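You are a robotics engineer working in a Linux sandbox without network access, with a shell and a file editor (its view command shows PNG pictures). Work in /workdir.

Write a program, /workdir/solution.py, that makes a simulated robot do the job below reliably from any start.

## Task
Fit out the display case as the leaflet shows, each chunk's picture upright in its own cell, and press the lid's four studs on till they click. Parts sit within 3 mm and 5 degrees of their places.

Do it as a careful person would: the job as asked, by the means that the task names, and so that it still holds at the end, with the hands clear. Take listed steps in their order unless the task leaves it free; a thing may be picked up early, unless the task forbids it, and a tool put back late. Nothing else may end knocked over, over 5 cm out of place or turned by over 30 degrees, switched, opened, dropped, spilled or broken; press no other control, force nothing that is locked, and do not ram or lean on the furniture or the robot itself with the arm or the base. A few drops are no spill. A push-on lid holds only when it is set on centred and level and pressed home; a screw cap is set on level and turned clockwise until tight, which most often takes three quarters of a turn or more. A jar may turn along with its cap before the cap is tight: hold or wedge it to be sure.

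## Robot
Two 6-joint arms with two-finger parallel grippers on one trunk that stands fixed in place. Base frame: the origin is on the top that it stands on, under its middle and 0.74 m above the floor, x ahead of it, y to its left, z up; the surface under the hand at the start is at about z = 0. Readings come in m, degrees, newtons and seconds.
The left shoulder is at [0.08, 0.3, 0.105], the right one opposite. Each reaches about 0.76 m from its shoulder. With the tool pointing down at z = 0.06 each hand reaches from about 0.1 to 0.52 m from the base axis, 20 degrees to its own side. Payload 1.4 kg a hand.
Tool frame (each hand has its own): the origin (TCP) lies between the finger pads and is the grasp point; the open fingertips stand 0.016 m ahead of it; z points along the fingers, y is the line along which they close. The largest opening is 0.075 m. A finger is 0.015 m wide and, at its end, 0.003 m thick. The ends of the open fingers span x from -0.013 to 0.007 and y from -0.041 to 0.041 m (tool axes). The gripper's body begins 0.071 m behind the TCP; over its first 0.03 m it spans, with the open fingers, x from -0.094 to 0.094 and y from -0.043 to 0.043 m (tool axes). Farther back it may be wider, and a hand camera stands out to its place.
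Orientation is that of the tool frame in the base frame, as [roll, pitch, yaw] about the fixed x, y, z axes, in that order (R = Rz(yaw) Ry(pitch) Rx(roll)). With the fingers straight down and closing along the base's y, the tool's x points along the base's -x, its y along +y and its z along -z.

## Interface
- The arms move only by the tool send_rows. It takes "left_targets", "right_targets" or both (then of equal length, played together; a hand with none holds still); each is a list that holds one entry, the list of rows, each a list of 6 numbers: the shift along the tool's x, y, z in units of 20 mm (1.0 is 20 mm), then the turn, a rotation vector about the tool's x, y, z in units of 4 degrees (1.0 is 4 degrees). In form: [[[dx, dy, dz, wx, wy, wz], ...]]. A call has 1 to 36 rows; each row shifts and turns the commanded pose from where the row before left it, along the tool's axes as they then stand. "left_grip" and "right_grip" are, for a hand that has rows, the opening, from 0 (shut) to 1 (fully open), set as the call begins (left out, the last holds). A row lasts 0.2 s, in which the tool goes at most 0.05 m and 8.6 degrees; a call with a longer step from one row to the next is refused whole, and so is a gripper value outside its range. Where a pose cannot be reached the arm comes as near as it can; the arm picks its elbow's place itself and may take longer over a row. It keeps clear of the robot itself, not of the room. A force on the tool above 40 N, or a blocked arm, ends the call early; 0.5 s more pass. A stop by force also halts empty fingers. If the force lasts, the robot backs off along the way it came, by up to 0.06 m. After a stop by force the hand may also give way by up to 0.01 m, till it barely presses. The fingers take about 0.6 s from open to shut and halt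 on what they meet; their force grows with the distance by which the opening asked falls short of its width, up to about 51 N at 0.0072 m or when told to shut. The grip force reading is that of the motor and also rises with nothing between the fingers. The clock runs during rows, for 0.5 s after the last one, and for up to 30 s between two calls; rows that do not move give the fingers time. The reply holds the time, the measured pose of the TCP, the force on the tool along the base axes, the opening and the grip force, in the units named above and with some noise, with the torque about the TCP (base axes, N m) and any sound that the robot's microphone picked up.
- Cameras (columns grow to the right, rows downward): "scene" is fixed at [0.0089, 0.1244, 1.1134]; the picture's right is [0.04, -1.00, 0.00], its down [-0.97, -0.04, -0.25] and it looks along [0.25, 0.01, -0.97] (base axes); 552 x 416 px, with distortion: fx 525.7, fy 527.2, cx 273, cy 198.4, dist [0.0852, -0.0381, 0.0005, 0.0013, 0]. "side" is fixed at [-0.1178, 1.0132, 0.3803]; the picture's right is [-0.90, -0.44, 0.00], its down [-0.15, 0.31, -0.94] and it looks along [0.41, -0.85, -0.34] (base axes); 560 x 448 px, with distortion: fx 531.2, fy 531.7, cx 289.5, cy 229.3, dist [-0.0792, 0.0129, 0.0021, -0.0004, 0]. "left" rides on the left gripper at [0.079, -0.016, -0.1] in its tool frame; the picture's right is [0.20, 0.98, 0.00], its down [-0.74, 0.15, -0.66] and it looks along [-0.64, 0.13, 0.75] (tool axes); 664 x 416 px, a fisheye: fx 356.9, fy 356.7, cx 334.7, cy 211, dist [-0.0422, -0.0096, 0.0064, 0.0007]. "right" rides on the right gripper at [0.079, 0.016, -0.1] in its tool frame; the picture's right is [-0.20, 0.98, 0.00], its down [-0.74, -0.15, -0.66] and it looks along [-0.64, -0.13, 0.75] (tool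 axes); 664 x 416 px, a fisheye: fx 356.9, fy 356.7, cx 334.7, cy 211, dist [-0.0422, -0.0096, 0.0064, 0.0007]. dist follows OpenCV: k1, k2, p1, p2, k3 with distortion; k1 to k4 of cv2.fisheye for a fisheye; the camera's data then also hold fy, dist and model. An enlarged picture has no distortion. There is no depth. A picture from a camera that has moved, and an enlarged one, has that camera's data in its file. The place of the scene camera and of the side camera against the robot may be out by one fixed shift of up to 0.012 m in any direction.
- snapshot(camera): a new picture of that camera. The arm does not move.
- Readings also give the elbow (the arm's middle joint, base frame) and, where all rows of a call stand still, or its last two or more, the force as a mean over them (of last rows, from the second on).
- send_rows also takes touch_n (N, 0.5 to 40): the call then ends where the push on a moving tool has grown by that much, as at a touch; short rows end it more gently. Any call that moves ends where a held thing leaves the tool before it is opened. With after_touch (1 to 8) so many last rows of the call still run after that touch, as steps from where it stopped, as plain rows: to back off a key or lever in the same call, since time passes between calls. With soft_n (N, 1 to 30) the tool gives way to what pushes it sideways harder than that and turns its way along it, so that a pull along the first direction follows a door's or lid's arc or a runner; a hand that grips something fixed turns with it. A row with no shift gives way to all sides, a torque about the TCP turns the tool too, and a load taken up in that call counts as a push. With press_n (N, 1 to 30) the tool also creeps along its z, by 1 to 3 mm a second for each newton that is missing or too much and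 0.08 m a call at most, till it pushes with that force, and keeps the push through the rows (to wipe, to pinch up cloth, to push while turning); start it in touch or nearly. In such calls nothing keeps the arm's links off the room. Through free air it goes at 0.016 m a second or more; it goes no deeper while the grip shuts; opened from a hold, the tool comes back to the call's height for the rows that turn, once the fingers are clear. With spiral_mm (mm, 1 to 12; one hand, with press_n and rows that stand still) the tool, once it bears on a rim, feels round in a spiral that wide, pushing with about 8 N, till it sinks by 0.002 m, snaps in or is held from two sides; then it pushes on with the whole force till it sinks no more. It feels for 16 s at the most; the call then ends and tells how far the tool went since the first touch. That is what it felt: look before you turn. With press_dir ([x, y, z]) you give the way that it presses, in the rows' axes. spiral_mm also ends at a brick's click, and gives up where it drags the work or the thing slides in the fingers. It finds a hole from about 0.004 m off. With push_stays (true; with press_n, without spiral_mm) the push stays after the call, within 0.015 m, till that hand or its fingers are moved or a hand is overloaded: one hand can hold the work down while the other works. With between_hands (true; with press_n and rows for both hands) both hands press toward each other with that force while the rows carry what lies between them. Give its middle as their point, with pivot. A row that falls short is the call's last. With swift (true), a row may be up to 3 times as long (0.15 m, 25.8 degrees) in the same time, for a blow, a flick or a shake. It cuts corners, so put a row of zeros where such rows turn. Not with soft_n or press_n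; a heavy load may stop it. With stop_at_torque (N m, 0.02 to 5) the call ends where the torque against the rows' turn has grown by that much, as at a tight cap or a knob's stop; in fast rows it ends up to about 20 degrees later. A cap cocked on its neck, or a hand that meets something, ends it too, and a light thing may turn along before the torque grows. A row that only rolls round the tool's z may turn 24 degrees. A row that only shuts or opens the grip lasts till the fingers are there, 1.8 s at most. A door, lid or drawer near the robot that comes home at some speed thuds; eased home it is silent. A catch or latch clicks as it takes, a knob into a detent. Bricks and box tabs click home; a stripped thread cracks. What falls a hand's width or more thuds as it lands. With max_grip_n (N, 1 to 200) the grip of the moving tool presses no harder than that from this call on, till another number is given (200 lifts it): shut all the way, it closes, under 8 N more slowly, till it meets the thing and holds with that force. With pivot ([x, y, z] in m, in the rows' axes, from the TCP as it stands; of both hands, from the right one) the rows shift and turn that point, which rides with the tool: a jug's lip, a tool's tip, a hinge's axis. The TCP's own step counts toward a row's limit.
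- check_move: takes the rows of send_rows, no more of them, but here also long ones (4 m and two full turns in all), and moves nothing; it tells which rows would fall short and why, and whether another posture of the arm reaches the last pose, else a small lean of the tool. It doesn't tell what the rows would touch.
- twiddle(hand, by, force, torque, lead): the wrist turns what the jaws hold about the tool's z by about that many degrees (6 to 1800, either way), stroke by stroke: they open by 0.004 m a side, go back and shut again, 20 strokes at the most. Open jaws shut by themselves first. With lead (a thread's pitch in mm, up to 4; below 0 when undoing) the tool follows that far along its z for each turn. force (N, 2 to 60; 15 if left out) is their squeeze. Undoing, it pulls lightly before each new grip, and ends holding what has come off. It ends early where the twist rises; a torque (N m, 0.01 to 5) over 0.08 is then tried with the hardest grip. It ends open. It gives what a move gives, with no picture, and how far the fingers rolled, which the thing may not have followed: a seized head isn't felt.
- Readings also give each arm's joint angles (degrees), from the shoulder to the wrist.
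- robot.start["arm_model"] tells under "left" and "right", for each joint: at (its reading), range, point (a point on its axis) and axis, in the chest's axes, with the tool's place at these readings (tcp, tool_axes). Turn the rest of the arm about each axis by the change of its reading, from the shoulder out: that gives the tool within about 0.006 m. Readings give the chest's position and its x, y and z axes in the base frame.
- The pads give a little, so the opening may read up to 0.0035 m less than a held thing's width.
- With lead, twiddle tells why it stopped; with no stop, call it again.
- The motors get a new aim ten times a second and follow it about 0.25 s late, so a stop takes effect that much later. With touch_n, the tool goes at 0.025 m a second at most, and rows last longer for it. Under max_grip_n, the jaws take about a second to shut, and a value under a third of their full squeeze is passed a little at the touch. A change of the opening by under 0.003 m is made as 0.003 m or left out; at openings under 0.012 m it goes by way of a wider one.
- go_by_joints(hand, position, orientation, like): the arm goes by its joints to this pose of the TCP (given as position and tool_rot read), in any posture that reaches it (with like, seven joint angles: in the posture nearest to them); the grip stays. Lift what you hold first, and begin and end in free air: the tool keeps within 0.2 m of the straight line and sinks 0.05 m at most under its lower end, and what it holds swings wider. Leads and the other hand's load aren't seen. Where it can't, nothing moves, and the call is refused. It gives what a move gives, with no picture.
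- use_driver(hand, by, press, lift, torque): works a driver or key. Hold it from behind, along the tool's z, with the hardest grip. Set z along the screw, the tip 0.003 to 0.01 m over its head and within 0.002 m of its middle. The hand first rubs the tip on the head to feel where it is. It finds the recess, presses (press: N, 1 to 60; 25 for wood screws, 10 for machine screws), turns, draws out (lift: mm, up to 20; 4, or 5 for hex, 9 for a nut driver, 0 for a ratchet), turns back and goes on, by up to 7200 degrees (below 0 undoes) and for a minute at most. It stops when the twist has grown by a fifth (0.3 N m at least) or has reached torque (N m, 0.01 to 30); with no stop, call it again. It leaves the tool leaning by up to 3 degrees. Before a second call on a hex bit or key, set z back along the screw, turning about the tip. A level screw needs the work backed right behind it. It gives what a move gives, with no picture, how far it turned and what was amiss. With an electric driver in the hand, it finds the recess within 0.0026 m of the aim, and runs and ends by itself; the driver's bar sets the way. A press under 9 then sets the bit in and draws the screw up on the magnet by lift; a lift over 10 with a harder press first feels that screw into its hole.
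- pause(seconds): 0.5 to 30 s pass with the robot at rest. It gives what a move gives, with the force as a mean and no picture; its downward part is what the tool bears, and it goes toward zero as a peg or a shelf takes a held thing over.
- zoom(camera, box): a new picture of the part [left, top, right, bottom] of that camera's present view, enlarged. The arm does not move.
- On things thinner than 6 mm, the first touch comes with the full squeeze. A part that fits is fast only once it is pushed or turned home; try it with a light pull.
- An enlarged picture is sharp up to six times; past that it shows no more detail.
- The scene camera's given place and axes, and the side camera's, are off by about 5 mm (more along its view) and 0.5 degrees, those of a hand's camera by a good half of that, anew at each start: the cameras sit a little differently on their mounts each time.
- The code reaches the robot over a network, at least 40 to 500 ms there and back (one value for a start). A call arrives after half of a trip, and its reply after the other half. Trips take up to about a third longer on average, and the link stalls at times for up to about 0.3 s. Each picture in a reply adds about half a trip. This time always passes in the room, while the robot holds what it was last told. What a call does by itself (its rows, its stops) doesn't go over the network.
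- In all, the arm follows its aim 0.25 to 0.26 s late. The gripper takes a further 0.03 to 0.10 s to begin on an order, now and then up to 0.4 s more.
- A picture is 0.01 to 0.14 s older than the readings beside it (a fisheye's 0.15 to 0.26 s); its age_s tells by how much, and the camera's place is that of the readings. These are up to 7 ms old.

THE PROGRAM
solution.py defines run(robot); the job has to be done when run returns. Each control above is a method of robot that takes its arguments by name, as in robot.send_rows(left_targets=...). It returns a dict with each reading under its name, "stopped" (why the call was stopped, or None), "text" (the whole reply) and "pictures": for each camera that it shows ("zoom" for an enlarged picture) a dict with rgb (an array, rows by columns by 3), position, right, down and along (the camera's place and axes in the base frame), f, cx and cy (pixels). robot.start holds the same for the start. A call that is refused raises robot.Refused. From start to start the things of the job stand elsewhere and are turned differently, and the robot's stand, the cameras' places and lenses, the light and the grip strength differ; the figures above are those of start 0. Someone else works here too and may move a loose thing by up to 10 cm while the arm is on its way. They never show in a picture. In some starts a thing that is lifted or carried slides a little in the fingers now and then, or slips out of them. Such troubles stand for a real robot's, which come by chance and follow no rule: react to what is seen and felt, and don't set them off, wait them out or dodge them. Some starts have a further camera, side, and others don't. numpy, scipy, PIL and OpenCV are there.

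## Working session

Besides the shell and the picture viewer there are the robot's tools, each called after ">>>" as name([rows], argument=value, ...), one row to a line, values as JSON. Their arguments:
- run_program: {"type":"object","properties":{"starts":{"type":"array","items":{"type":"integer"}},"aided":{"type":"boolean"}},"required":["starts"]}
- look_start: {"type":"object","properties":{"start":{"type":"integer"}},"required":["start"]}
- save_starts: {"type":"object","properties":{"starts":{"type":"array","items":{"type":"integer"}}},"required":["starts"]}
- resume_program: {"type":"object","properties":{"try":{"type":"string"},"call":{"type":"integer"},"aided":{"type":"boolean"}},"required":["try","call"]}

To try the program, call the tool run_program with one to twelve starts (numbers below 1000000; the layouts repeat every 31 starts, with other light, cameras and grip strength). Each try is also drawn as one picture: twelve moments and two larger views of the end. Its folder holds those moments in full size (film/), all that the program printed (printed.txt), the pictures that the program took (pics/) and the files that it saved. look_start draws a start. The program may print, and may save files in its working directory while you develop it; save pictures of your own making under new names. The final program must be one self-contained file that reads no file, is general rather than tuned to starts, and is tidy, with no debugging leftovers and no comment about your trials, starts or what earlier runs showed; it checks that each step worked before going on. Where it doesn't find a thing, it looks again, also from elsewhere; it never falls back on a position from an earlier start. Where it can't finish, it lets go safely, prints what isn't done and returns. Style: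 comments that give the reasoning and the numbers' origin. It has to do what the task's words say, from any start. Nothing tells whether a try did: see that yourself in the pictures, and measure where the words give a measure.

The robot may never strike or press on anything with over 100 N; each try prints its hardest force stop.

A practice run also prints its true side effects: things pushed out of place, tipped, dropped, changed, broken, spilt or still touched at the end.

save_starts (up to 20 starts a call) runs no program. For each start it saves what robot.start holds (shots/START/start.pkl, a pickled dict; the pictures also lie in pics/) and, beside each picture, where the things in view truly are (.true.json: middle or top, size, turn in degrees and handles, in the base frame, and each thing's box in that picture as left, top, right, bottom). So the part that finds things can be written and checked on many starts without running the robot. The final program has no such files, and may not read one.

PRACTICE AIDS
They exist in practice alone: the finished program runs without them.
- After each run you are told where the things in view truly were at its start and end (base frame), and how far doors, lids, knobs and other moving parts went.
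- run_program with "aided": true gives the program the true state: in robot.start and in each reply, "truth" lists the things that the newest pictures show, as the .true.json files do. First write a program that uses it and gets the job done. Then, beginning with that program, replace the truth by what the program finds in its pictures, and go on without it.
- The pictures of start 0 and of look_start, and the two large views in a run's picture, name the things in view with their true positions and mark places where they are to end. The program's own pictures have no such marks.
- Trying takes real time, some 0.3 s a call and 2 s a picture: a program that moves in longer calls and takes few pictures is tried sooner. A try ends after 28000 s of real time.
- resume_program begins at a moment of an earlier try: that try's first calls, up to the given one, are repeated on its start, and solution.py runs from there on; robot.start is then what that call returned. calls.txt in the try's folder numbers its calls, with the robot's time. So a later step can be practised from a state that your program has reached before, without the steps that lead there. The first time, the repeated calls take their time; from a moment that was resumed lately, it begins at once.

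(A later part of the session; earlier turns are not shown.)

```bash
cd /workdir && cat src/90_job.py
```

```text
# ---------------------------------------------------------------- the job

DETOUR = 2.5        # the cost of putting a part down and taking it anew; a hand tilted by 22 degrees costs 1

# How a divider is threaded in: one end is dipped and rubbed till it finds its slot; pushed to that slot's back, it sets
# the other end right. Key rows: number, shift lengthwise, each end's height over the rim (mm), how widely each is rubbed.
THREADING = np.array([(0, 0, 6, 6, 0, 0), (4, 2.5, 2, 12, 0, 0), (9, 2.5, -2, 9, 0.3, 0), (15, 2.5, -3, 8, 1, 0),
                      (24, 2.5, -4, 7, 1, 0), (28, 2, -7, 6, 0.3, 0), (35, -3, -7, 6, 0.3, 0), (38, -3.5, -7, 2, 0, 0),
                      (43, -4, -7, -2, 0, 0.3), (49, -4, -7, -3, 0, 1), (58, -4, -7, -4, 0, 1), (64, -1, -8, -8, 0, 0)])


class Job(Room):
    def __init__(self, robot):
        super().__init__(robot)
        self.case = case = Case(self.belief, "case", None)
        self.leaflet, self.rack = Leaflet(self.belief, "leaflet", LEAFLET), Rack(self.belief, "rack", None)
        self.dividers = [LongDivider("long divider", case, pose(FLOOR * UP), self.rack, RACK_SEATS[0])]
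        self.dividers += [ShortDivider(f"short divider {k}", case, standing(x * CELL_PITCH, 0, np.pi / 2, FLOOR),
                                       self.rack, RACK_SEATS[k]) for k, x in enumerate((0, -1, 1), 1)]
        self.chunks = [ChunkPart(colour, case, standing((k % 4 - 1.5) * CELL_PITCH, (0.5 - k // 4) * ROW_PITCH, 0, FLOOR))
                       for k, colour in enumerate(CHUNKS)]
        self.lid, self.studs = LidPart("lid", case, pose(RIM * UP)), []
        for k, place in enumerate(PINS, 1):
            pin = Pin(self.belief, "pin", PIN)
            pin.reset(case, pose(place), spread(0.2 * MM, 0.1 * DEG))
            self.studs.append(Stud(f"stud {k}", pin, pose(LID_THICKNESS * UP)))
        self.parts = self.dividers + self.chunks + [self.lid] + self.studs      # in the leaflet's order
        self.regroup()
        self.things = [self.case, self.leaflet, self.rack] + self.parts
        self.front_known = False

    def regroup(self):
        """A divider that is not being dealt with counts as a part of the rack or case that it stands in."""
        for holder, shape in (self.rack, rack_shape), (self.case, case_shape):
            holder.shape = shape([(d.shape, d.local) for d in self.dividers if d.parent is holder and not d.known])

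    # ---- finding things

    def survey(self):
        for arm in self.arms:
            self.calibrate_camera(arm)
        picture = self.overview()
        self.search([thing for thing in self.things if thing not in self.dividers], picture)
        if self.case.known:
            self.read_nameplate(picture)

    def search(self, wanted, picture, area=TABLE):
        """Find these things in a picture and, as long as any is missing, through the hands' cameras."""
        unseen = from_above(picture, 0, 0.04, np.clip(area, *self.mat))[0].reshape(-1, 3)
        for _ in range(10):
            wanted = [thing for thing in wanted if not self.find(thing, picture, area)]
            if not wanted or not len(unseen):
                break
            picture, shown = self.look_from_elsewhere(unseen)
            if picture is None:
                break
            unseen = unseen[~shown]
        return not wanted

    def read_nameplate(self, picture):
        """Settle which long side is the front, if either shows well: the brass plate is yellower than the wood beside it."""
        picture.T, eye = self.cameras[picture.camera].T, (inverse(self.case.T) @ picture.T)[:3, 3]
        side = np.sign(eye[1])
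        x = np.r_[np.arange(-38, 39, 2), np.arange(55, 94, 2), np.arange(-93, -54, 2)]
        points = carry(self.case.T, box(x, [72 * side], (14, 17, 20)))
        uv = picture.pixel(points)
        shows = picture.inside(uv) & ~self.hidden(picture.camera, points, self.solids([self.case], self.arms))
        plate = np.repeat(np.abs(x) < 45, 3)
        if unit(eye - [0, 0.072 * side, 0])[1] * side < 0.3 or min(shows[plate].mean(), shows[~plate].mean()) < 0.3:
            return
        blue = tint(picture.sample(uv))[:, 1]
        yellower = np.median(blue[shows & ~plate]) - np.median(blue[shows & plate])
        trace("nameplate", picture.camera, side, yellower)
        self.front_known = yellower > 0.25 or abs(yellower) < 0.08
        if self.front_known and (yellower > 0.25) == (side > 0):
            self.case.local = self.case.local @ HALF_TURN
            self.belief.loosen(self.case, np.zeros((6, 6)), [-1, -1, 1, -1, -1, 1])

    def find_front(self):
        points = box(range(-75, 76, 15), (-72, 72), (17,))
        for _ in range(4):
            if self.front_known:
                return
            picture, shown = self.look_from_elsewhere(carry(self.case.T, points), np.outer(np.sign(points[:, 1]), self.case.T[:3, 1]))
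            if picture is None:
                break
            if self.track(self.case, picture):
                self.read_nameplate(picture)
                points = points[~shown]
            else:
                self.find_again(self.case)
        if not self.front_known:
            raise Setback("the nameplate was not seen")

    def track(self, thing, picture):
        """Measure a thing where it is expected, or else a good way around there."""
        slacks = (spread([size, size, 0], [0, 0, size / thing.shape.radius]) for size in (0.3 * MM, 8 * MM))
        return self.measure(thing, picture, *(in_own_axes(thing.T, slack) for slack in slacks))

    def find_again(self, thing):
        """Look for a thing that is not where it was: nearby first, then all over the table."""
        near = thing.surroundings()
        corners = block(near[:, 0], near[:, 1], (0, 0.04))
        for arm in self.arms:
            if not arm.load:
                self.park(arm, np.vstack([circle(share * (0.15 + thing.reach), 0) for share in (0.1, 0.25, 0.4, 0.6, 1)]) + thing.T[:3, 3])
        if not self.search([thing], self.close_up("scene", corners), near) and not self.search([thing], self.sharp_scene()):
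            thing.handled = thing in self.parts         # something may have knocked it over
            raise Setback(f"the {thing.name} was not found")

    def sight(self, thing, picture):
        """Measure a thing on the table from the hand. If it has been moved, find it and have the step planned anew."""
        expected = thing.T
        if not self.track(thing, picture) and not self.find(thing, picture, thing.surroundings()):
            self.find_again(thing)
            raise Setback(f"the {thing.name} was not where it had been")
        self.expect(thing, expected)

    def expect(self, thing, T):
        if length(apart(T, thing.T)[:3]) > 0.025 or lean_of(inverse(T) @ thing.T) > 25 * DEG:
            raise Setback(f"the {thing.name} was not where it had been")

    # ---- choosing hand and grip

    def rate(self, part, arm, T, rise, gap):
        """For each of these tool poses, the cost of holding the part there and of getting there from above."""
        cost = arm.strain(T) + arm.strain(over(T, rise)) + arm.strain(T + pose(rise * UP) - np.eye(4)) / 9
        able = np.flatnonzero(np.isfinite(cost))
        for poses, least, plenty in ((T, 0.3 * MM, 3 * MM), (over(T, rise), 3 * MM, 0.02)) if len(able) else ():
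            room = self.clearance(arm, joints_for(arm.side, poses[able]), gap, without=[part], beside=[])
            cost[able] += np.where(room > least, 2 * np.maximum(1 - room / plenty, 0) ** 2, np.inf)
        return cost

    def rise_of(self, part):
        return part.depth if part.handled else 0.02 if part.shape.radius > 0.05 else 0.004

    def seat_costs(self, part):
        """For each hand and each grip on the upright part, the cost of bringing it to its seat."""
        lie, costs = part.upright, []
        for arm in self.arms:
            seats = [part.seat] if part in self.studs else part.seats
            each = np.array([self.rate(part, arm, part.site.T @ seat @ lie.grips, part.depth, lie.width[1] + MM) for seat in seats])
            if part in self.studs:      # round, so any grip at the same tilt serves for all
                each = np.tile(each.reshape(len(part.seats), -1), len(part.seats))
            costs.append(each.min(0) + 0.5 * lie.costs)
        return np.array(costs)

    def onward_costs(self, part):
        """For each hand and each grip on a part as it lies, the cost of going on from there."""
        if isinstance(part.lie, Tipped):
            return np.array([[0 if part.lie.can_roll(grip) else np.inf for grip in part.lie.grips]] * 2)
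        seating = self.seat_costs(part)
        if part.lie is part.upright:
            return seating
        passing = [(taking_over(grip, part.upright.grips) + part.upright.costs).min() for grip in part.lie.grips]
        return passing + np.minimum(seating.min(1, keepdims=True)[::-1], DETOUR)        # the other hand then fits it

    def plan(self, part):
        """The hand, grip and opening to take a part with and, if it cannot well go on from there,
        the pose on the table to bring it to first: from there it is taken anew, by either hand. None if no grip fits."""
        lie, onward = part.lie, self.onward_costs(part)
        for opening in lie.opening, lie.width[1] + MM:
            taking = np.array([self.rate(part, arm, part.T @ lie.grips, self.rise_of(part), opening) + lie.costs for arm in self.arms])
            if np.isfinite(taking.min()):
                break
        else:
            return None
        direct = taking + onward
        relay = direct.min() > taking.min() + DETOUR and self.relay(
            part, (lie.T @ lie.grips, taking), (lie.T @ lie.grips, onward + lie.costs), direct.min() - DETOUR)
        if not relay and np.isinf(direct.min()):
            raise Setback(f"no hand can bring the {part.name} to its seat")
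        k, g, spot = relay or (*np.unravel_index(direct.argmin(), direct.shape), None)
        trace("plan", part.name, "at", part.T[:3, 3], "taking %.2f direct %.2f" % (taking[k, g], direct.min()), self.arms[k].side, "tilt %.0f" % (180 - lean_of(part.T @ lie.grips[g]) / DEG), None if spot is None else spot[:2, 3])
        return self.arms[k], lie.grips[g], opening, spot @ lie.T if relay else None

    def relay(self, part, leaving, retaking, bound=np.inf):
        """The cheapest hand, grip and spot on the mat to leave a part at for taking it anew, if any is under the bound.
        Each of the two is given as tool poses over the spot, and their costs so far for each hand."""
        if np.isinf(leaving[1].min() + retaking[1].min()):
            return None
        spots, crowding = self.free_spots(part)
        rough, best = crowding.copy(), None
        for grips, costs in leaving, retaking:
            useful = costs < costs.min() + 1.0
            rough += np.hstack([arm.strain(spots[:, None] @ grips[some]) + cost[some]
                                for arm, some, cost in zip(self.arms, useful, costs)]).min(1)
        for count, s in enumerate(np.argsort(rough)[:150]):
            if rough[s] >= bound or (count > 8 and bound < rough[s] + 0.5):
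                break
            first, second = (costs + [self.rate(part, arm, spots[s] @ grips, 0.02, part.lie.opening) for arm in self.arms]
                             for grips, costs in (leaving, retaking))
            if first.min() + second.min() + crowding[s] < bound:
                bound, best = first.min() + second.min() + crowding[s], (*np.unravel_index(first.argmin(), first.shape), spots[s])
        return best

    def free_spots(self, part):
        """Poses on the mat where a part could be put down, and a cost for being near other things or far off."""
        turns = range(0, 360, 30) if part not in self.studs else range(0, 360, 45)
        spots = np.array([standing(x, y, yaw * DEG) for x in np.arange(0.15, 0.5, 0.035)
                          for y in np.arange(-0.49, 0.6, 0.035) for yaw in turns])
        way = np.linalg.norm(spots[:, None, :2, 3] - [part.T[:2, 3], self.case.T[:2, 3]], axis=2)
        foot = np.unique((carry(part.lie.T, part.shape.spread_points(1, 0.035)) * [1, 1, 0]).round(6), axis=0) + 2 * MM * UP
        points = foot @ spots[:, :3, :3].transpose(0, 2, 1) + spots[:, None, :3, 3]
        room = np.minimum(points[..., :2] - self.mat[0], self.mat[1] - points[..., :2]).min((1, 2))
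        for shape, T in self.solids([part]):
            near = (room > 0.02) & (np.linalg.norm(spots[:, :3, 3] - carry(T, shape.middle), axis=1) < shape.radius + part.shape.radius + 0.05)
            room[near] = np.minimum(room[near], shape.clearance(T, points[near]).min(1))
        free = room > 0.02
        return spots[free], (np.maximum(1 - room / 0.05, 0) + 0.5 * way.sum(1))[free]

    # ---- taking, handing over and putting down

    def take(self, arm, part, grip, opening):
        rise = self.rise_of(part)
        self.travel(arm, joints_for(arm.side, over(part.T @ grip, rise)), opening)
        self.sight_part(arm, part)
        # A second look with the fingertips just above the part leaves only a short way to go blind.
        T = part.T @ grip
        clear = carry(part.lie.T, part.shape.corners)[:, 2].max() + 8 * MM - ((part.lie.T @ grip)[2, 3] - 0.016)
        near = shifted(T, min(rise, clear) * UP + max(clear - rise, 0) * T[:3, 2] / T[2, 2])
        arm.move(near)
        self.sight_part(arm, part)
        if part in self.studs:
            self.track(part, self.close_up(arm.side, carry(part.T, STUD.corners)))
        T = part.T @ grip
        arm.move(shifted(T, min(rise, clear) * UP), T, step=0.008)
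        held = self.close_on(arm, part, part.lie, grip)
        arm.withdraw(rise)
        if not held:
            raise Setback(f"the fingers missed the {part.name}")

    def close_on(self, arm, part, lie, grip):
        """Shut the fingers on a part. If they do not meet it, they open again."""
        T, opening = part.T @ grip, arm.gap
        if length(apart(arm.T, T)[:3]) > 1.2 * MM:
            arm.move(T)
        trace("at grasp", apart(arm.T, T) / U_)
        arm.grip(0)
        part.handled = True
        if not lie.width[0] - 2 * MM < arm.gap < lie.width[1] + 2 * MM:
            arm.grip(opening)
            self.belief.loosen(part, in_own_axes(part.T, spread([5 * MM, 5 * MM, 0], [0, 0, 0.1])))
            return False
        part.ride_on(arm)
        arm.load, part.lie, part.shape, part.fitted = part, lie, lie.shape, False
        part.settle_in(inverse(grip))
        return True

    def sight_part(self, arm, part):
        picture = self.picture(arm.side)
        if part.parent is not self.belief:
            self.sight(self.rack if part.parent is self.rack else self.case, picture)
        self.sight(part, picture)
        if part.in_doubt:       # from afar, the ways in which a part may lie look much alike
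            T = part.T
            if part in self.studs:
                picture = self.close_up(arm.side, carry(T, STUD.spread_points(1.8)))
< truncated lines 259-399 >
...self, part, seat):
        """How far each corner of a part is from its place (n x 3, in the case's axes)."""
        return carry(inverse(part.site.T) @ part.T, part.shape.corners) - carry(seat, part.shape.corners)

    def see_both(self, arm):
        """Measure the case and the held part. A stud has but a millimetre to spare, so it and its pin are enlarged."""
        part, picture = arm.load, self.picture(arm.side)
        self.sight(self.case, picture)
        if part in self.studs:
            picture = self.close_up(arm.side, np.vstack([carry(T, STUD.corners) for T in (part.T, part.site.T)]))
            self.measure(part.site, picture, spread([MM, MM, 0], 0))
        self.see_load(arm, picture)

    def line_up(self, arm, seat, height, tolerance):
        """Hold the part that high over its seat, looking and correcting until it is within the tolerance."""
        part = arm.load
        for attempt in range(6):
            arm.settle(self.tool_at(part, seat, height))
            self.see_both(arm)
            off = self.off_seat(part, seat)
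            trace("line up", as_six(inverse(seat) @ inverse(part.site.T) @ part.T) / U_, np.abs(off[:, :2]).max() / MM)
            if np.abs(off[:, :2]).max() < tolerance + attempt * 0.25 * MM:
                return
        raise Setback(f"the {part.name} could not be lined up")

    def bring(self, arm):
        """Carry the held part to over the handiest of its seats."""
        part, costs = arm.load, []
        for seat in part.seats:
            T = np.array([self.tool_at(part, seat), over(self.tool_at(part, seat), part.depth)])
            costs.append(arm.strain(T).sum())
            if np.isfinite(costs[-1]):
                room = self.clearance(arm, joints_for(arm.side, T), arm.gap + 4 * MM, without=[part], beside=[])
                costs[-1] += 2 * (np.maximum(1 - room / [3 * MM, 0.02], 0) ** 2).sum()
        for k in np.argsort(costs):
            T = self.tool_at(part, part.seats[k])
            if costs[k] < 16 and self.may_go(arm, T, over(T, part.depth)):
                self.travel(arm, joints_for(arm.side, over(T, part.depth)))
                self.see_both(arm)
                return part.seats[k]
        raise Setback(f"the {part.name} cannot be fitted as it is held")

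    def press(self, arm, force, commands=(), **options):
        down = unit((inverse(arm.command) @ arm.commands_near([shifted(arm.T, -5 * MM * UP)])[0])[:3, 3])
        arm.send([*commands] + [arm.command] * (3 if commands else 7), press_n=force, press_dir=down.tolist(), **options)
        if force > 6:       # or else the joints would stay wound up, and spring when the fingers open
            self.press(arm, 1.5)

    def wiggle(self, arm, size, rows, sink=0.0):
        """Commands that rub the held part's ends to and fro, each at its own pace, so that each passes over
        its slot or pin. The joints' friction swallows up to 2 mm of each stroke."""
        part, poses = arm.load, []
        for k in range(1, rows + 1):
            one, other, lengthwise = size * min((k + 3) / 16, 1, (rows - k) / 4) * np.sin(np.array([1.57, 1.1, 0.45]) * k)
            change = standing(lengthwise, (one + other) / 2, (one - other) / (2 * part.shape.high[0]), -sink * (k / rows) ** 0.6)
            poses.append(part.T @ change @ inverse(part.local))
        self.case.loosen([MM, MM, 0], [0, 0, 0.3 * DEG])
        return arm.commands_near(poses)

    def threading(self, arm, seat, size):
        """Commands that lead a divider into its slots, the end nearer to the hand first."""
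        part, poses = arm.load, []
        end, span = -np.sign(inverse(part.local)[0, 3]), 2 * part.shape.high[0]
        for k in range(1, int(THREADING[-1, 0]) + 1):
            along, *heights = (np.interp(k, THREADING[:, 0], keys) * MM for keys in THREADING.T[1:4])
            swings = [np.interp(k, THREADING[:, 0], keys) * size * np.sin(1.25 * k) for keys in THREADING.T[4:]]
            T = standing(end * along, np.mean(swings), end * (swings[1] - swings[0]) / span, DIVIDER_HEIGHT + np.mean(heights))
            poses.append(self.tool_at(part, seat @ T @ pose(R=about(1, end * (heights[0] - heights[1]) / span))))
        self.case.loosen([MM, MM, 0], [0, 0, 0.3 * DEG])
        return arm.commands_near(poses)

    def let_go(self, arm):
        part = arm.load
        arm.grip(arm.gap + 6 * MM if part in self.dividers + self.chunks else part.lie.opening)
        arm.load = None
        part.ride_on(part.site)
        part.loosen(MM, MM / part.shape.radius)
        if part in self.chunks:
            part.assume(self.case, part.seat, [0.1, 0.1, 0.1 * MM], [0.1 * DEG, 0.1 * DEG, 1.0])
        arm.withdraw(part.depth)

    def height_over(self, part, seat):
        return self.off_seat(part, seat)[:, 2].mean()

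    def slot_in(self, arm, seat, depth):
        """For a divider, which goes that deep into its slots with half a millimetre to spare, and for the lid, which
        goes over its pins. The first stretch is slow: an end that ran ahead would tip the part and jam it."""
        part = arm.load
        for size in np.array([1.5, 2, 2.5, 3.5]) * MM:
            self.line_up(arm, seat, depth + 6 * MM, 1.2 * MM)
            if part in self.dividers:
                arm.send(self.threading(arm, seat, size + 1.5 * MM))
            else:
                arm.move(self.tool_at(part, seat, depth + 2 * MM), free=False)
                arm.send(self.wiggle(arm, size, 36, sink=8 * MM))
            trace("shallow", as_six(inverse(seat) @ inverse(self.case.T) @ part.T) / U_)
            self.press(arm, 4, self.wiggle(arm, 1.5 * MM, 18))
            self.see_both(arm)
            trace("after wiggle", as_six(inverse(seat) @ inverse(self.case.T) @ part.T) / U_)
            if self.height_over(part, seat) < 0.29 * depth:         # with one end stuck on top, it would be half
                return self.press(arm, 12)
            self.level(arm, seat @ pose((0, 6 * MM, depth)))
        raise Setback(f"the {part.name} did not go down into its seat")

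    def level(self, arm, rest):
        """Press a part that may have tipped in the fingers down just beside its seat, where it comes to lie level."""
        part = arm.load
        sunk = max(-self.height_over(part, rest), 0) + 5 * MM
        arm.move(shifted(arm.T, 2 * sunk * UP), self.tool_at(part, rest, sunk), step=0.008)
        self.press(arm, 6, [arm.command] * 12)
        part.loosen([MM, 0, 2 * MM], [0, 6 * DEG, 0])
        trace("level", as_six(inverse(rest) @ inverse(self.case.T) @ part.T) / U_)
        part.assume(part.site, rest, [0.1, 0.1, 0.3 * MM], [1.0, 0.1 * DEG, 1.0])
        arm.move(shifted(arm.T, 6 * MM * UP))

    def set_in(self, arm, seat):
        """Lower a chunk into its cell. If it drifts as it touches down, aim off by that and try again."""
        part, drift = arm.load, np.zeros(3)
        arm.move(self.tool_at(part, seat, part.depth))
        self.see_both(arm)
        arm.move(self.tool_at(part, seat, part.depth), self.tool_at(part, seat, 6 * MM))
        for _ in range(3):
            self.line_up(arm, shifted(seat, -drift), 2.5 * MM, 1 * MM)
            self.press(arm, 2)
            if abs(self.height_over(part, seat)) > 6 * MM:
                break
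            part.loosen([0, 0, MM], 0)          # the floor tells its height better than the size of its picture does
            part.assume(self.case, seat, [0.1, 0.1, 0.2 * MM], 1.0)
            self.see_both(arm)
            off = self.off_seat(part, seat) * [1, 1, 0]
            trace("down", as_six(inverse(seat) @ inverse(part.site.T) @ part.T) / U_)
            if np.abs(off).max() < 1.3 * MM:
                return
            drift += 0.6 * off.mean(0)
        if np.abs(self.off_seat(part, seat)).max() > 3 * MM:
            raise Setback(f"the {part.name} did not come down on its place")

    def click_on(self, arm, seat):
        """On top of its pin a stud stands 8.5 mm over its seat; slipped over it, 4 mm."""
        stud, clicks = arm.load, arm.clicks
        for _ in range(3):
            arm.move(self.tool_at(stud, seat, 0.028))       # from this high, all of the pin shows
            self.see_both(arm)
            self.line_up(arm, seat, 0.013, 0.5 * MM)
            arm.move(self.tool_at(stud, seat, 0.010), free=False)
            self.press(arm, 3)
            trace("touch", as_six(inverse(seat) @ inverse(stud.site.T) @ stud.T) / U_)
            if self.height_over(stud, seat) > 5.5 * MM:
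                self.press(arm, 8, spiral_mm=3)
            trace("sought", as_six(inverse(seat) @ inverse(stud.site.T) @ stud.T) / U_)
            if self.height_over(stud, seat) < 5.8 * MM or arm.clicks > clicks:
                self.press(arm, 20)         # pushed much harder, it slides in the fingers
                stud.clicked = arm.clicks > clicks
                return
            arm.move(shifted(arm.T, 0.012 * UP))
        raise Setback(f"the {stud.name} did not go over its pin")

    def press_home(self, stud):
        """Press a stud that needs more than a grip can give with the shut fingertips, as upright as may be."""
        tools = stud.site.T @ stud.seat @ stud.lie.grips
        costs = np.array([self.rate(stud, arm, tools, stud.depth, 0) + 3 * stud.lie.costs for arm in self.arms])
        k, g = np.unravel_index(costs.argmin(), costs.shape)
        if np.isinf(costs[k, g]):
            raise Setback(f"no hand can press the {stud.name}")
        arm, R = self.arms[k], tools[g, :3, :3]
        tip, clicks = np.array([np.clip(0.75 - 60 * R[2, 0], -4, 5), 0, 15.5]) * MM, arm.clicks      # their lowest point

        def tool(height):
            return pose(carry(stud.site.T @ stud.seat, (0.016 + height) * UP) - R @ tip, R)

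        self.travel(arm, joints_for(arm.side, tool(0.03)), 0)
        self.sight_part(arm, stud)
        for _ in range(2):
            arm.settle(tool(9 * MM))
            self.sight(self.case, self.picture(arm.side))
        self.press(arm, 4)
        trace("thumb", apart(tool(0), arm.T) / U_)
        for leeway in 4 * MM, 7 * MM:
            if arm.clicks == clicks and length(apart(tool(2 * MM), arm.T)[:3]) < leeway:
                self.press(arm, 30)
        stud.clicked = arm.clicks > clicks
        arm.move(shifted(arm.T, 0.03 * UP))
        if not stud.clicked:
            raise Setback(f"the {stud.name} did not click")

    def check_seated(self, arm, part, seat):
        picture = self.picture(arm.side)
        self.sight(self.case, picture)
        # The hand has felt all but a chunk go home, so a poor view of them is no cause for doubt.
        seen = self.track(part, picture) or part not in self.chunks
        trace("left", self, part, seat)
        if not part.clicked and (not seen or (np.abs(self.off_seat(part, seat)) > part.tolerance).any()):
            raise Setback(f"the {part.name} does not sit in its place")

    def place(self, part):
        if part in self.dividers and part.parent is self.rack:
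            part.known = True
            self.regroup()
        arm = self.fetch(part)
        seat = self.bring(arm)
        if part in self.chunks:
            self.set_in(arm, seat)
        elif part in self.studs:
            self.click_on(arm, seat)
        else:
            self.slot_in(arm, seat, PIN_TOP - RIM if part is self.lid else DIVIDER_HEIGHT)
        self.let_go(arm)
        if part is not self.lid:            # whose clear sheet does not show against the case
            self.check_seated(arm, part, seat)
        part.fitted = True
        if part not in self.chunks:         # its seat holds it more exactly than it can be seen
            part.reset(part.site, seat, spread([0.3 * MM, 0.3 * MM, 2 * MM if part in self.studs else 0], 0.2 * DEG))
        if part in self.dividers:
            part.known = False
            self.regroup()

    def inspect_chunks(self):
        """Before the lid goes on, look the chunks over; one that has strayed from its place is to be set anew."""
        unseen = list(self.chunks)
        for _ in range(3):
            picture, shown = self.look_from_elsewhere(np.array([carry(chunk.T, CHUNK_HEIGHT * UP) for chunk in unseen]))
            if picture is None:
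                return
            self.sight(self.case, picture)
            for chunk in list(itertools.compress(unseen, shown)):
                if self.track(chunk, picture):
                    unseen.remove(chunk)
                    off = apart(chunk.seat, chunk.local)
                    trace("inspected", chunk.name, off / U_)
                    chunk.fitted = length(off[:2]) < 2.7 * MM and abs(off[5]) < 4.5 * DEG
            if not unseen:
                return

    def install(self, part):
        if not part.fitted and not part.clicked:
            self.place(part)
        if part in self.studs and not part.clicked:
            self.press_home(part)

    # ---- getting over setbacks

    def back_off(self):
        """Raise the hands, and note if one has lost what it held."""
        for arm in self.arms:
            if arm.has_lost_load():
                arm.load.rest_at(standing(*arm.load.T[:2, 3]), 0.1, 1.0, arm.load.upright)
                arm.load.known, arm.load = False, None
            if arm.T[2, 3] < CARRY_HEIGHT - 0.02:
                with contextlib.suppress(Setback):
                    arm.withdraw(0.03)

    def persist(self, step, *args):
        """Try a step again after each setback; after every second one, with the part gripped anew."""
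        for attempt in range(16):
            try:
                if attempt:
                    self.back_off()
                for arm in self.arms:
                    if arm.load and attempt % 2 == 0:
                        self.set_aside(arm)
                return step(*args)
            except (Setback, self.robot.Refused) as setback:
                reason = str(setback)
                trace("setback", reason, self)
        raise Setback(reason)

    def work(self):
        self.persist(self.survey)
        self.persist(self.find_front)
        for part in self.parts:
            if part is self.lid:
                self.persist(self.inspect_chunks)
                for chunk in self.chunks:
                    self.persist(self.install, chunk)
            self.persist(self.install, part)

    def finish(self):
        """Let go of anything still held, fold the arms away, and tell what is left to do."""
        for arm in self.arms:
            with contextlib.suppress(Setback):
                self.persist(self.park, arm)
        return [part.name for part in self.parts if not (part.clicked if part in self.studs else part.fitted)]


def run(robot):
    job = Job(robot)
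    try:
        job.work()
    except Setback as setback:
        print(f"Giving up: {setback}.")
        job.back_off()
    undone = job.finish()
    print("Not fitted: " + ", ".join(undone) if undone else "The display case is fitted out and its studs have clicked.")
```

```bash
cd /workdir && sed -n 250,402p src/90_job.py
```

```text
    def sight_part(self, arm, part):
        picture = self.picture(arm.side)
        if part.parent is not self.belief:
            self.sight(self.rack if part.parent is self.rack else self.case, picture)
        self.sight(part, picture)
        if part.in_doubt:       # from afar, the ways in which a part may lie look much alike
            T = part.T
            if part in self.studs:
                picture = self.close_up(arm.side, carry(T, STUD.spread_points(1.8)))
            self.choose(part, [(picture, *guess) for guess in [(T, part.lie, DEG), *part.lies_at(T @ inverse(part.lie.T))]])
            part.in_doubt = False
            self.expect(part, T)

    def see_load(self, arm, picture):
        """Measure how the part lies in the hand, where it may have slid. Where the fingers hide it, their gap must do."""
        part = arm.load
        if arm.has_lost_load():
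            raise Setback(f"the {part.name} has slipped from the hand")
        own = adjoint(inverse(part.local))
        self.measure(part, picture, *(own @ spread(np.array([size, 0.1, size]) * MM, np.array([0.1, 1.2 * size, 0.1]) * DEG) @ own.T
                                      for size in (0.5, 4)))
        trace("in hand", part.name, as_six(part.local) / U_)

    def put_down(self, arm, rest):
        part = arm.load
        self.travel(arm, joints_for(arm.side, over(rest @ inverse(part.local), 0.02)))
        self.see_load(arm, self.picture(arm.side))
        T = rest @ inverse(part.local)
        arm.move(shifted(T, 0.02 * UP), shifted(T, 3 * MM * UP), step=0.008, free=False)
        self.press(arm, 2)
        arm.grip(part.lie.opening)
        arm.load, off = None, apart(rest, part.T) * [1, 1, 0, 0, 0, 1]
        part.rest_at(advanced(rest, off), 2 * MM, 2 * MM / part.shape.radius)
        part.known = part.lie is part.upright
        arm.withdraw(0.02)

    def set_aside(self, arm):
        """Put down what a hand holds where it can best go on to its seat; a tipped part is rolled over, if it can be."""
        part, grip = arm.load, inverse(arm.load.local)
        only_this = np.array([[0 if one is arm else np.inf] for one in self.arms])
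        retaking = part.upright.grips, np.minimum(self.seat_costs(part), 20) + part.upright.costs
        rests = [part.lie.rolled(grip)] * 3 if isinstance(part.lie, Tipped) else []
        for rest in rests + [part.lie.T] * 3:
            jutting = max(MM - carry(rest @ grip, finger_corners(part.lie.opening, 1)[0])[:, 2].min(), 0)
            relay = self.relay(part, (shifted(rest @ grip, (jutting + MM) * UP)[None], only_this), retaking)
            if relay and self.may_go(arm, relay[2] @ rest @ grip):
                return self.put_down(arm, relay[2] @ rest)
        raise Setback(f"there is no spot to put the {part.name} on")

    def drag_clear(self, part):
        """Draw a part that lies too close to something for any grip into the open, under the shut fingertips."""
        lie, height = part.lie, carry(part.lie.T, part.shape.corners)[:, 2].max() * UP
        costs = np.array([self.rate(part, arm, shifted(part.T, height) @ lie.grips, 0.03, 0) + 3 * lie.costs for arm in self.arms])
        k, g = np.unravel_index(costs.argmin(), costs.shape)
        if np.isinf(costs[k, g]):
            part.known = False
            raise Setback(f"no hand can reach the {part.name}")
        arm, in_doubt = self.arms[k], part.in_doubt
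        self.travel(arm, joints_for(arm.side, over(shifted(part.T, height) @ lie.grips[g], 0.03)), lie.opening)
        self.sight_part(arm, part)
        if in_doubt:            # seen from close by, it may turn out to have room after all
            return
        ways = np.vstack([circle(far * MM, 0, 16) for far in (5, 10, 15, 22, 30)])
        points = carry(part.T, part.shape.spread_points(1)) + ways[:, None] + 0.014 * UP
        room = np.min([np.minimum(shape.clearance(T, points), 0.02) for shape, T in self.solids([part])], 0)
        way = ways[np.argmin(((0.02 - room) ** 2).mean(1))]
        T = shifted(part.T, height) @ lie.grips[g]
        arm.move(shifted(T, 0.03 * UP), shifted(T, 4 * MM * UP), step=0.008, gap=0)
        self.press(arm, 2)
        self.press(arm, 2, arm.commands_near([shifted(arm.T, share * way) for share in np.linspace(0.1, 1.1, 12)]))
        trace("dragged", way / MM, apart(T, arm.T) / U_)
        part.rest_at(shifted(part.T, way), 0.01, 0.2)
        part.known = False
        arm.withdraw(0.03)

    def meeting(self, giver):
        """A pose in the air to hold a part out in, and the grip with which the other hand is to take it there."""
        part, taker, back = giver.load, self.other(giver), pose(-0.08 * UP)
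        draws = np.random.default_rng(0).uniform([0.18, -0.15, 0.13, -np.pi, -0.9, -1.5], [0.48, 0.15, 0.3, np.pi, 0.9, 1.5], (20000, 6))
        poses = np.tile(np.eye(4), (len(draws), 1, 1))
        poses[:, :3, 3], poses[:, :3, :3] = draws[:, :3], about(2, draws[:, 3]) @ about(1, draws[:, 4]) @ about(0, draws[:, 5])

        def cost(arm, T):       # a camera that looks down sees the part against the mat
            return arm.strain(T) + arm.strain(T @ back) + 2 * (T @ arm.camera.local)[..., 2, 2]

        giving = cost(giver, poses @ inverse(part.local)) + 3 * draws[:, 2]
        poses, giving, grips = poses[np.argsort(giving)[:2000]], np.sort(giving)[:2000], part.upright.grips
        seating = np.minimum(self.seat_costs(part)[self.arms.index(taker)], 2 * DETOUR) + part.upright.costs
        costs = giving[:, None] + cost(taker, poses[:, None] @ grips) + seating + taking_over(inverse(part.local), grips)
        for index in np.argsort(costs, None)[:min(600, np.isfinite(costs).sum())]:
            T, grip = poses[index // len(grips)], grips[index % len(grips)]
            gives, takes = joints_for(giver.side, T @ inverse(part.local)), joints_for(taker.side, T @ grip @ [np.eye(4), back])
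            if (self.clearance(taker, takes, part.upright.opening, without=[part], beside=giver.solids(gives)) > [0.007, 0.02]).all():
                if self.clearance(giver, gives[None], giver.gap, (part, part.local), beside=[])[0] > 0.025:
                    trace("meeting", costs.ravel()[index], as_six(T) / U_, gives / DEG, takes[0] / DEG)
                    return gives, takes[1], grip
        raise Setback(f"the hands cannot meet to pass the {part.name}")

    def hand_over(self, giver):
        """Pass a divider that is held by its edges to the other hand, which takes it by its faces."""
        part, taker = giver.load, self.other(giver)
        gives, waits, grip = self.meeting(giver)
        self.travel(giver, gives)
        self.see_load(giver, self.picture(giver.side))
        self.travel(taker, waits, 0.03)
        try:
            for back in 0.06, 0.035, 0:
                if not self.measure(part, self.picture(taker.side), spread(0.5 * MM, 0.5 * DEG), spread(3 * MM, 3 * DEG)):
                    giver.shunned.append(gives)
                    raise Setback(f"the {taker.side} hand did not see the {part.name}")
                taker.move(part.T @ grip @ pose(-max(back, 0.03) * UP), part.T @ grip @ pose(-back * UP), step=0.008)
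            if not self.close_on(taker, part, part.upright, grip):
                raise Setback(f"the fingers missed the {part.name}")
            giver.load = None
            giver.grip(part.flat.opening)
        finally:
            free = taker if giver.load else giver
            free.move(free.T @ pose(-0.07 * UP))
        return taker

    def fetch(self, part):
        """Get a part into a hand that can bring it to its seat."""
        for _ in range(16):
            arm = self.hand_of(part)
            if arm in self.arms and part.lie is part.upright:
                return arm
            if arm in self.arms and part in self.dividers:
                return self.hand_over(arm)
            if arm in self.arms:
                self.set_aside(arm)
            if not part.known:
                self.find_again(part)
            plan = self.plan(part)
            if not plan:
                self.drag_clear(part)
                continue
            arm, grip, opening, rest = plan
            T = np.array([at @ grip for at in (part.T, rest) if at is not None])
            if self.may_go(arm, *T, *over(T, self.rise_of(part))):
                self.take(arm, part, grip, opening)
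                if rest is not None:
                    self.put_down(arm, rest)
        raise Setback(f"no grip on the {part.name} served")

    # ---- fitting

    def tool_at(self, part, seat, height=0.0):
        return part.site.T @ shifted(seat, height * UP) @ inverse(part.local)

    def off_seat(self, part, seat):
        """How far each corner of a part is from its place (n x 3, in the case's axes)."""
        return carry(inverse(part.site.T) @ part.T, part.shape.corners) - carry(seat, part.shape.corners)
```

```bash
cd /workdir && cat src/40_models.py
```

```text
# ---------------------------------------------------------------- the things of the job
# Sizes are measured from enlarged pictures. Each thing's origin lies under its middle.
# The case's x runs along its length, and its nameplate faces -y.

RIM, FLOOR, PIN_TOP = 35.5 * MM, 7.5 * MM, 47 * MM
PINS = rectangle(139.5 * MM, 65.5 * MM, RIM)
CELL_PITCH, ROW_PITCH = 68 * MM, 62 * MM
SLOT_SIDES = (-71.4, -64.6, -3.4, 3.4, 64.6, 71.4)      # mm; the same for the case's slots and the long divider's notches
DIVIDER_HEIGHT, CHUNK_HEIGHT, LID_THICKNESS = 28 * MM, 19 * MM, 3 * MM
RACK_SEATS = [pose((0, -32 * MM * k, 4.5 * MM)) for k in range(4)]      # the long divider's first


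def box(x, y, z):
    """Corners of a block given in millimetres."""
    return block(x, y, z) * MM


def circle(radius, z, n=24):
    angles = np.arange(n) * 2 * np.pi / n
    return np.c_[radius * np.cos(angles), radius * np.sin(angles), np.full(n, z)]


def with_dividers(pieces, edges, dividers):
    """One shape of these pieces and edges and of the dividers, as (shape, seat) pairs, that stand in them."""
    return Shape(pieces + [(carry(seat, shape.corners), PINE) for shape, seat in dividers],
                 edges + [np.c_[carry(seat, shape.edges[:, :3]), shape.edges[:, 3:] @ seat[:3, :3].T] for shape, seat in dividers])


def case_shape(dividers):
    ends = (-133, *SLOT_SIDES, 133)
    pieces = [(box(x, (59 * s, 64 * s), (0, 35.5)), WALNUT) for x in zip(ends[::2], ends[1::2]) for s in (-1, 1)]
    pieces += [(box((-146, 146), (64 * s, 72 * s), (0, 35.5)), WALNUT) for s in (-1, 1)]
    pieces += [(box((133 * s, 146 * s), (-72, 72), (0, 35.5)), WALNUT) for s in (-1, 1)]
    pieces += [(box((-133, 133), (-64, 64), (0, 7.5)), FELT)]
    pieces += [(box((-1.1, 1.1), (-1.1, 1.1), (0, 11)) + pin, HIDING) for pin in PINS]
    outlines = [(0.146, 0.072, RIM), (0.146, 0.072, 0), (0.1331, 0.0591, RIM), (0.1331, 0.0591, FLOOR)]
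    edges = [loop(rectangle(*sizes)) for sizes in outlines]
    # A hand that holds the long divider sees neither end of the case, so the slots must tell where along it it is.
    for x, s in itertools.product(SLOT_SIDES, (-1, 1)):
        edges += [line(*box((x,), (59 * s, 64 * s), (35.5,)), 1.5 * MM), line(*box((x,), (59 * s,), (15, 35.5)), 5 * MM)]
    shape = with_dividers(pieces, edges, dividers)
    shape.materials[:8][shape.faces[:8, :, 0] != 0] = SLOT
    return shape


def divider_shape(*ends):
    """A slat whose top edge runs between these pairs of ends (mm), with notches from one pair to the next."""
    foot = rectangle(ends[-1] * MM, 3 * MM, 0)
    tops = [(rectangle((b - a) / 2, 3, 0) + [(a + b) / 2, 0, 0]) * MM + DIVIDER_HEIGHT * UP for a, b in zip(ends[::2], ends[1::2])]
    edges = [line(corner, corner + DIVIDER_HEIGHT * UP, 2 * MM) for corner in foot]
    edges += [line(corners[k - 1], corners[k], 3 * MM if k % 2 else 1.2 * MM) for corners in [foot] + tops for k in range(4)]
    pieces = [np.vstack([top, top * [1, 1, 0]]) for top in tops] + [np.vstack([foot, foot + DIVIDER_HEIGHT / 2 * UP])]
    return Shape([(points, PINE) for points in pieces], edges)


def flat_divider_shape(notched_edge, *ends):
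    """A slat as it shows when it lies flat, with notches cut half way in from the edge at that height (mm)."""
    teeth = list(zip(ends[::2], ends[1::2]))
    profile = [corner for a, b in teeth for corner in ((a, 14), (a, notched_edge), (b, notched_edge), (b, 14))]
    profile += [(ends[-1], 28 - notched_edge), (ends[0], 28 - notched_edge)]
    faces = [np.insert(profile, 1, y, axis=1) * MM for y in (-3, 3)]
    edges = [line(a, b, 4 * MM if a[2] == b[2] else 1.2 * MM) for face in faces for a, b in zip(face, np.roll(face, 1, 0))]
    pieces = [box(tooth, (-3, 3), (0, 28)) for tooth in teeth] + [box((ends[0], ends[-1]), (-3, 3), (14, 28 - notched_edge))]
    return Shape([(points, PINE) for points in pieces], edges)


def rack_shape(dividers):
    foot = rectangle(0.055, 0.062, 0) - [0, 0.048, 0]
    top = foot + UP * 0.012
    return with_dividers([(np.vstack([foot, top]), BEECH)], [loop(foot), loop(top)], dividers)


class Turned(Shape):
    """A part that is round about its z, from (radius, height) pairs in millimetres."""

    def __init__(self, profile, material=BRASS, roughness=Shape.roughness):
        rings = [circle(r * MM, z * MM) for r, z in profile]
        super().__init__([(np.vstack(rings), material)], [loop(corners)[::2] for corners in rings], berth=3 * MM)
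        self.material, self.roughness = material, roughness

    def outline(self, picture, T, others):
        uv = picture.project(carry(T, self.corners))
        around = cv2.convexHull(uv.astype(np.float32), returnPoints=False).ravel()
        edges = loop(self.corners[around], 1.5 * MM)
        X, at, normal = edge_pixels(picture, T, edges)
        normal *= np.sign(((at - uv.mean(0)) * normal).sum(1, keepdims=True))
        distance, behind, _ = cast(others, picture.rays(at + 1.5 * normal))
        keep = picture.inside(at) & (distance > np.linalg.norm(X, axis=1) - 3 * MM) & (behind != HIDING)
        keep &= ~behind_sheet(others, X)
        found = edges[keep, :3], normal[keep], 0.7 * (TINTS[behind[keep]] - TINTS[self.material])    # its rim mirrors what is around
        # In a close-up, the rings where its slope changes show well inside that outline.
        X, at, normal = edge_pixels(picture, T, self.edges)
        keep = np.array([cv2.pointPolygonTest(np.float32(uv[around]), point, True) > 14 for point in at.tolist()])
        keep &= picture.inside(at) & (cast([(self, T)] + list(others), unit(X))[0] > np.linalg.norm(X, axis=1) - 0.5 * MM)
        return tuple(map(np.vstack, zip(found, (self.edges[keep, :3], normal[keep], 0 * X[keep]))))


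class Lid(Shape):
    """The clear sheet with its knob. The sheet hides nothing; it makes what lies behind it paler and bluer."""

    HAZE = np.array([0.06, 0.15, 0.10])

    def __init__(self):
        self.knob = Turned([(8, 3), (10.8, 11), (10.8, 23)])
        super().__init__([(box((-149, 149), (-75, 75), (0, 3)), MAT), (box((-9, 9), (-9, 9), (3, 23)), BRASS)],
                         [loop(rectangle(0.149, 0.075, LID_THICKNESS))])

    def cast(self, T, rays):
        return self.knob.cast(T, rays)

    def outline(self, picture, T, others):
        edges, outward = self.edges.copy(), np.cross(self.edges[:, 3:], UP)
        edges[((inverse(T)[:3, 3] - edges[:, :3]) * outward).sum(1) > 0, 2] = 0     # near sides end at their foot
        X, uv, normal = edge_pixels(picture, T, edges)
        out = picture.project(carry(T, edges[:, :3] + MM * outward)) - uv
        normal *= -np.sign((out * normal).sum(1, keepdims=True))
        distance, behind, _ = cast([(self, T)] + list(others), unit(X))
        keep = picture.inside(uv) & (distance > np.linalg.norm(X, axis=1)) & (behind == MAT)
        for side in -4, 4:
            keep &= cast(others, picture.rays(uv + side * normal))[1] == MAT
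        sheet = edges[keep, :3], normal[keep], np.tile(self.HAZE, (keep.sum(), 1))
        return tuple(map(np.vstack, zip(sheet, self.knob.outline(picture, T, others))))


def ring(n, radii):
    angles, r = np.arange(n) * 2 * np.pi / n, np.resize(radii, n)
    return np.c_[r * np.sin(angles), 1.8 + r * np.cos(angles)]


def mirrored(half):
    return np.vstack([half, np.array(half)[::-1] * [-1, 1]])


# Each chunk's paint and the outline of its symbol (mm; +y is up in its picture), in the
# leaflet's order: back row from left to right, then front row, as seen from the nameplate.
CHUNKS = {
    "red": ((185, 45, 35), mirrored([(0, 6.2), (1.3, 9.1), (5, 10.3), (8.4, 8.8), (9.9, 5.4), (8.3, 1.6),
                                     (1.7, -4.4), (0, -7)])),
    "yellow": ((205, 160, 28), ring(22, [9.4, 6])),
    "blue": ((40, 72, 140), mirrored([(0, 8.1), (2.5, 1.2), (3.9, 1.2), (6.3, 8.7), (8.4, 2.2), (9.7, 0.4),
                                      (9.6, -4.5)])),
    "pink": ((225, 125, 145), ring(32, [8.6])),
    "green": ((42, 103, 42), ring(50, [9.7, 9.4, 8.8, 7.7, 6.4, 5, 6.4, 7.7, 8.8, 9.4])),
    "black": ((52, 43, 42), [(3.9, 11), (-6.5, 0.4), (-0.6, 0.2), (-3.5, -7.5), (6.8, 3.8), (1.1, 4)]),
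    "orange": ((190, 90, 22), mirrored([(0, 11.4), (8, 2.4), (3.2, 2.6), (3.5, -7.3)])),
    "purple": ((100, 45, 118), ring(10, [9.7, 4.4])),
}


class Chunk(Shape):
    """A lump of stone. Its outline is irregular, so it is known by the picture on its flat top."""

    HALF, FINE = 15, 10         # the drawing reaches 15 mm each way, with 10 pixels to the millimetre
    smear = 0.5

    def __init__(self, colour):
        super().__init__([(np.vstack([circle(MM, z, 12) * [18, 16, 1] for z in (0, CHUNK_HEIGHT)]), HIDING)],
                         berth=3 * MM)
        self.colour, (paint, symbol) = colour, CHUNKS[colour]
        white, dark, n = (210, 185, 165), (42, 34, 30), 2 * self.HALF * self.FINE
        image = np.full((n, n, 3), paint, np.uint8)

        def draw(points, fill, pen):
            corners = [np.int32((np.array(points) * self.FINE + n / 2 - 0.5) * 16)]
            cv2.fillPoly(image, corners, fill, cv2.LINE_AA, 4)
            if pen:
                cv2.polylines(image, corners, True, dark, pen, cv2.LINE_AA, 4)

        draw(symbol, white, 8)
        if colour in ("yellow", "green"):
            draw(ring(24, 3.2), CHUNKS["orange" if colour == "yellow" else "yellow"][0], 8)
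        if colour == "pink":
            for end in ring(8, 8.6)[[0, 3, 4, 5]]:
                draw([end, (0, 1.8)], dark, 11)
        draw(rectangle(7, 0.7, 0)[:, :2] - [0, 10.6], dark if colour in ("yellow", "pink", "orange") else white, 0)
        self.image = image.astype(np.float32)

    def drawing(self, xy, blur):
        """The picture's log colours at points of the top, as a camera sees them that blurs by so much."""
        image = np.log(cv2.GaussianBlur(self.image, (0, 0), blur / MM * self.FINE) + 10)
        at = ((xy[..., :2] / MM + self.HALF) * self.FINE - 0.5).astype(np.float32)
        return cv2.remap(image, at.reshape(len(at), -1, 2), None, cv2.INTER_LINEAR,
                         borderMode=cv2.BORDER_REPLICATE).reshape(xy.shape[:-1] + (3,))

    def blur_in(self, picture, T):
        return 0.35 * MM + 0.9 * length(T[:3, 3]) / picture.focal[0]

    def search(self, picture, T, reach, turns):
        """The pose in the plane of T, within reach of it and at one of these turns, that matches best."""
        pitch, half = 0.7 * MM, 17
        view = level_grid(half + int(reach / pitch) + 1, pitch, CHUNK_HEIGHT)
        seen = unshaded(np.log(picture.sample(picture.project(carry(T, view))) + 10))
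        drawn = self.drawing(level_grid(half, pitch, 0) @ about(2, turns)[:, None], self.blur_in(picture, T))
        scores = np.array([cv2.matchTemplate(seen, unshaded(one), cv2.TM_CCOEFF_NORMED) for one in drawn])
        k, row, column = np.unravel_index(scores.argmax(), scores.shape)
        return T @ standing(*view[row + half, column + half, :2], turns[k]), scores.max()

    def fit(self, picture, guess, cov, others):
        """Gauss-Newton on the colours of the top, allowing for the light's colour and for soft shadows."""
        prior = np.linalg.inv(cov)
        X = level_grid(26, 0.5 * MM, CHUNK_HEIGHT).reshape(-1, 3)
        X = X[np.hypot(X[:, 0], X[:, 1]) < 13.5 * MM]
        sd = np.sqrt(np.diag(cov))
        steps = min(int(3 * sd[5] / (6 * DEG)) + 1, 30)
        T, _ = self.search(picture, guess, min(3 * length(sd[:3]), 0.05), np.arange(-steps, steps + 1) * 6 * DEG)
        there = carry(T, X)
        shows = picture.inside(picture.project(there))
        shows &= cast(others(T), unit(there))[0] > np.linalg.norm(there, axis=1)
        pixels = len(np.unique(picture.project(there[shows]).round(), axis=0))
        if shows.mean() < 0.45 or pixels < 150:     # with less, too many things look alike
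            return Fit(guess, cov)
        X = X[shows]
        drawn = self.drawing(X, self.blur_in(picture, T))
        shade = np.linalg.qr(np.array([X[:, 0] ** i * X[:, 1] ** j for i in range(4) for j in range(4 - i)]).T)[0]
        colours, image = np.linalg.qr(np.c_[shade, drawn])[0], np.log(picture.rgb + 10)
        for _ in range(10):
            seen = picture.sample(picture.project(carry(T, X)), image)
            slope = np.stack([picture.sample(picture.project(carry(T, X + e)), image) -
                              picture.sample(picture.project(carry(T, X - e)), image) for e in 0.2 * MM * np.eye(3)], 2)
            J = np.concatenate([slope, np.cross(X[:, None], slope)], 2).reshape(len(X), 18) / (0.4 * MM)
            J = (J - colours @ (colours.T @ J)).reshape(-1, 6)
            miss = (seen - colours @ (colours.T @ seen)).ravel()
            # Chips in the paint count little; about 60 neighbouring values share one error.
            Jw = J / (60 * (miss.var() + 0.3 * miss ** 2) + 1e-6)[:, None]
            information = Jw.T @ J
            T = T @ nudge(-np.linalg.solve(information + prior, Jw.T @ miss + prior @ as_six(inverse(guess) @ T)))
        alike = np.dot(*(unit((v - shade @ (shade.T @ v)).ravel()) for v in (seen, drawn)))
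        return Fit(T, np.linalg.inv(information + prior), information,
                   (information + prior) @ as_six(inverse(guess) @ T), max(alike, 0) ** 2, len(X))


def unshaded(image):
    return image - cv2.GaussianBlur(image.mean(2), (0, 0), 4, borderType=cv2.BORDER_REPLICATE)[..., None]


def level_grid(half, pitch, z):
    steps = np.arange(-half, half + 1) * pitch
    return np.stack(np.broadcast_arrays(steps[None], steps[:, None], z), -1)


LID = Lid()
LONG_DIVIDER, SHORT_DIVIDER = divider_shape(-137.5, *SLOT_SIDES, 137.5), divider_shape(-63.5, 63.5)
LONG_FLAT, SHORT_FLAT = flat_divider_shape(28, -137.5, *SLOT_SIDES, 137.5), flat_divider_shape(0, -63.5, -3.4, 3.4, 63.5)
STUD, PIN = Turned([(8, 0), (8, 13), (5, 16)]), Turned([(2.5, 0), (2.5, 10), (1.7, 11.5)])
LUMP = Turned([(16.5, 0), (16.5, 19)], STONE, 1.3 * MM)        # a chunk whose picture does not show
# The leaflet is a tent 0.42 m wide whose 0.3 m face leans back at 59 degrees; origin mid-foot, facing -x.
LEAFLET = Shape([(np.array([[x, y, z] for y in (-0.21, 0.21) for x, z in ((0, 0), (0.155, 0.257), (0.2, 0))]), PAPER)],
                [line((0, -0.21, 0), (0, 0.21, 0))] + [line((0, y, 0), (0.062, y, 0.103)) for y in (-0.21, 0.21)],
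                berth=6 * MM)
```

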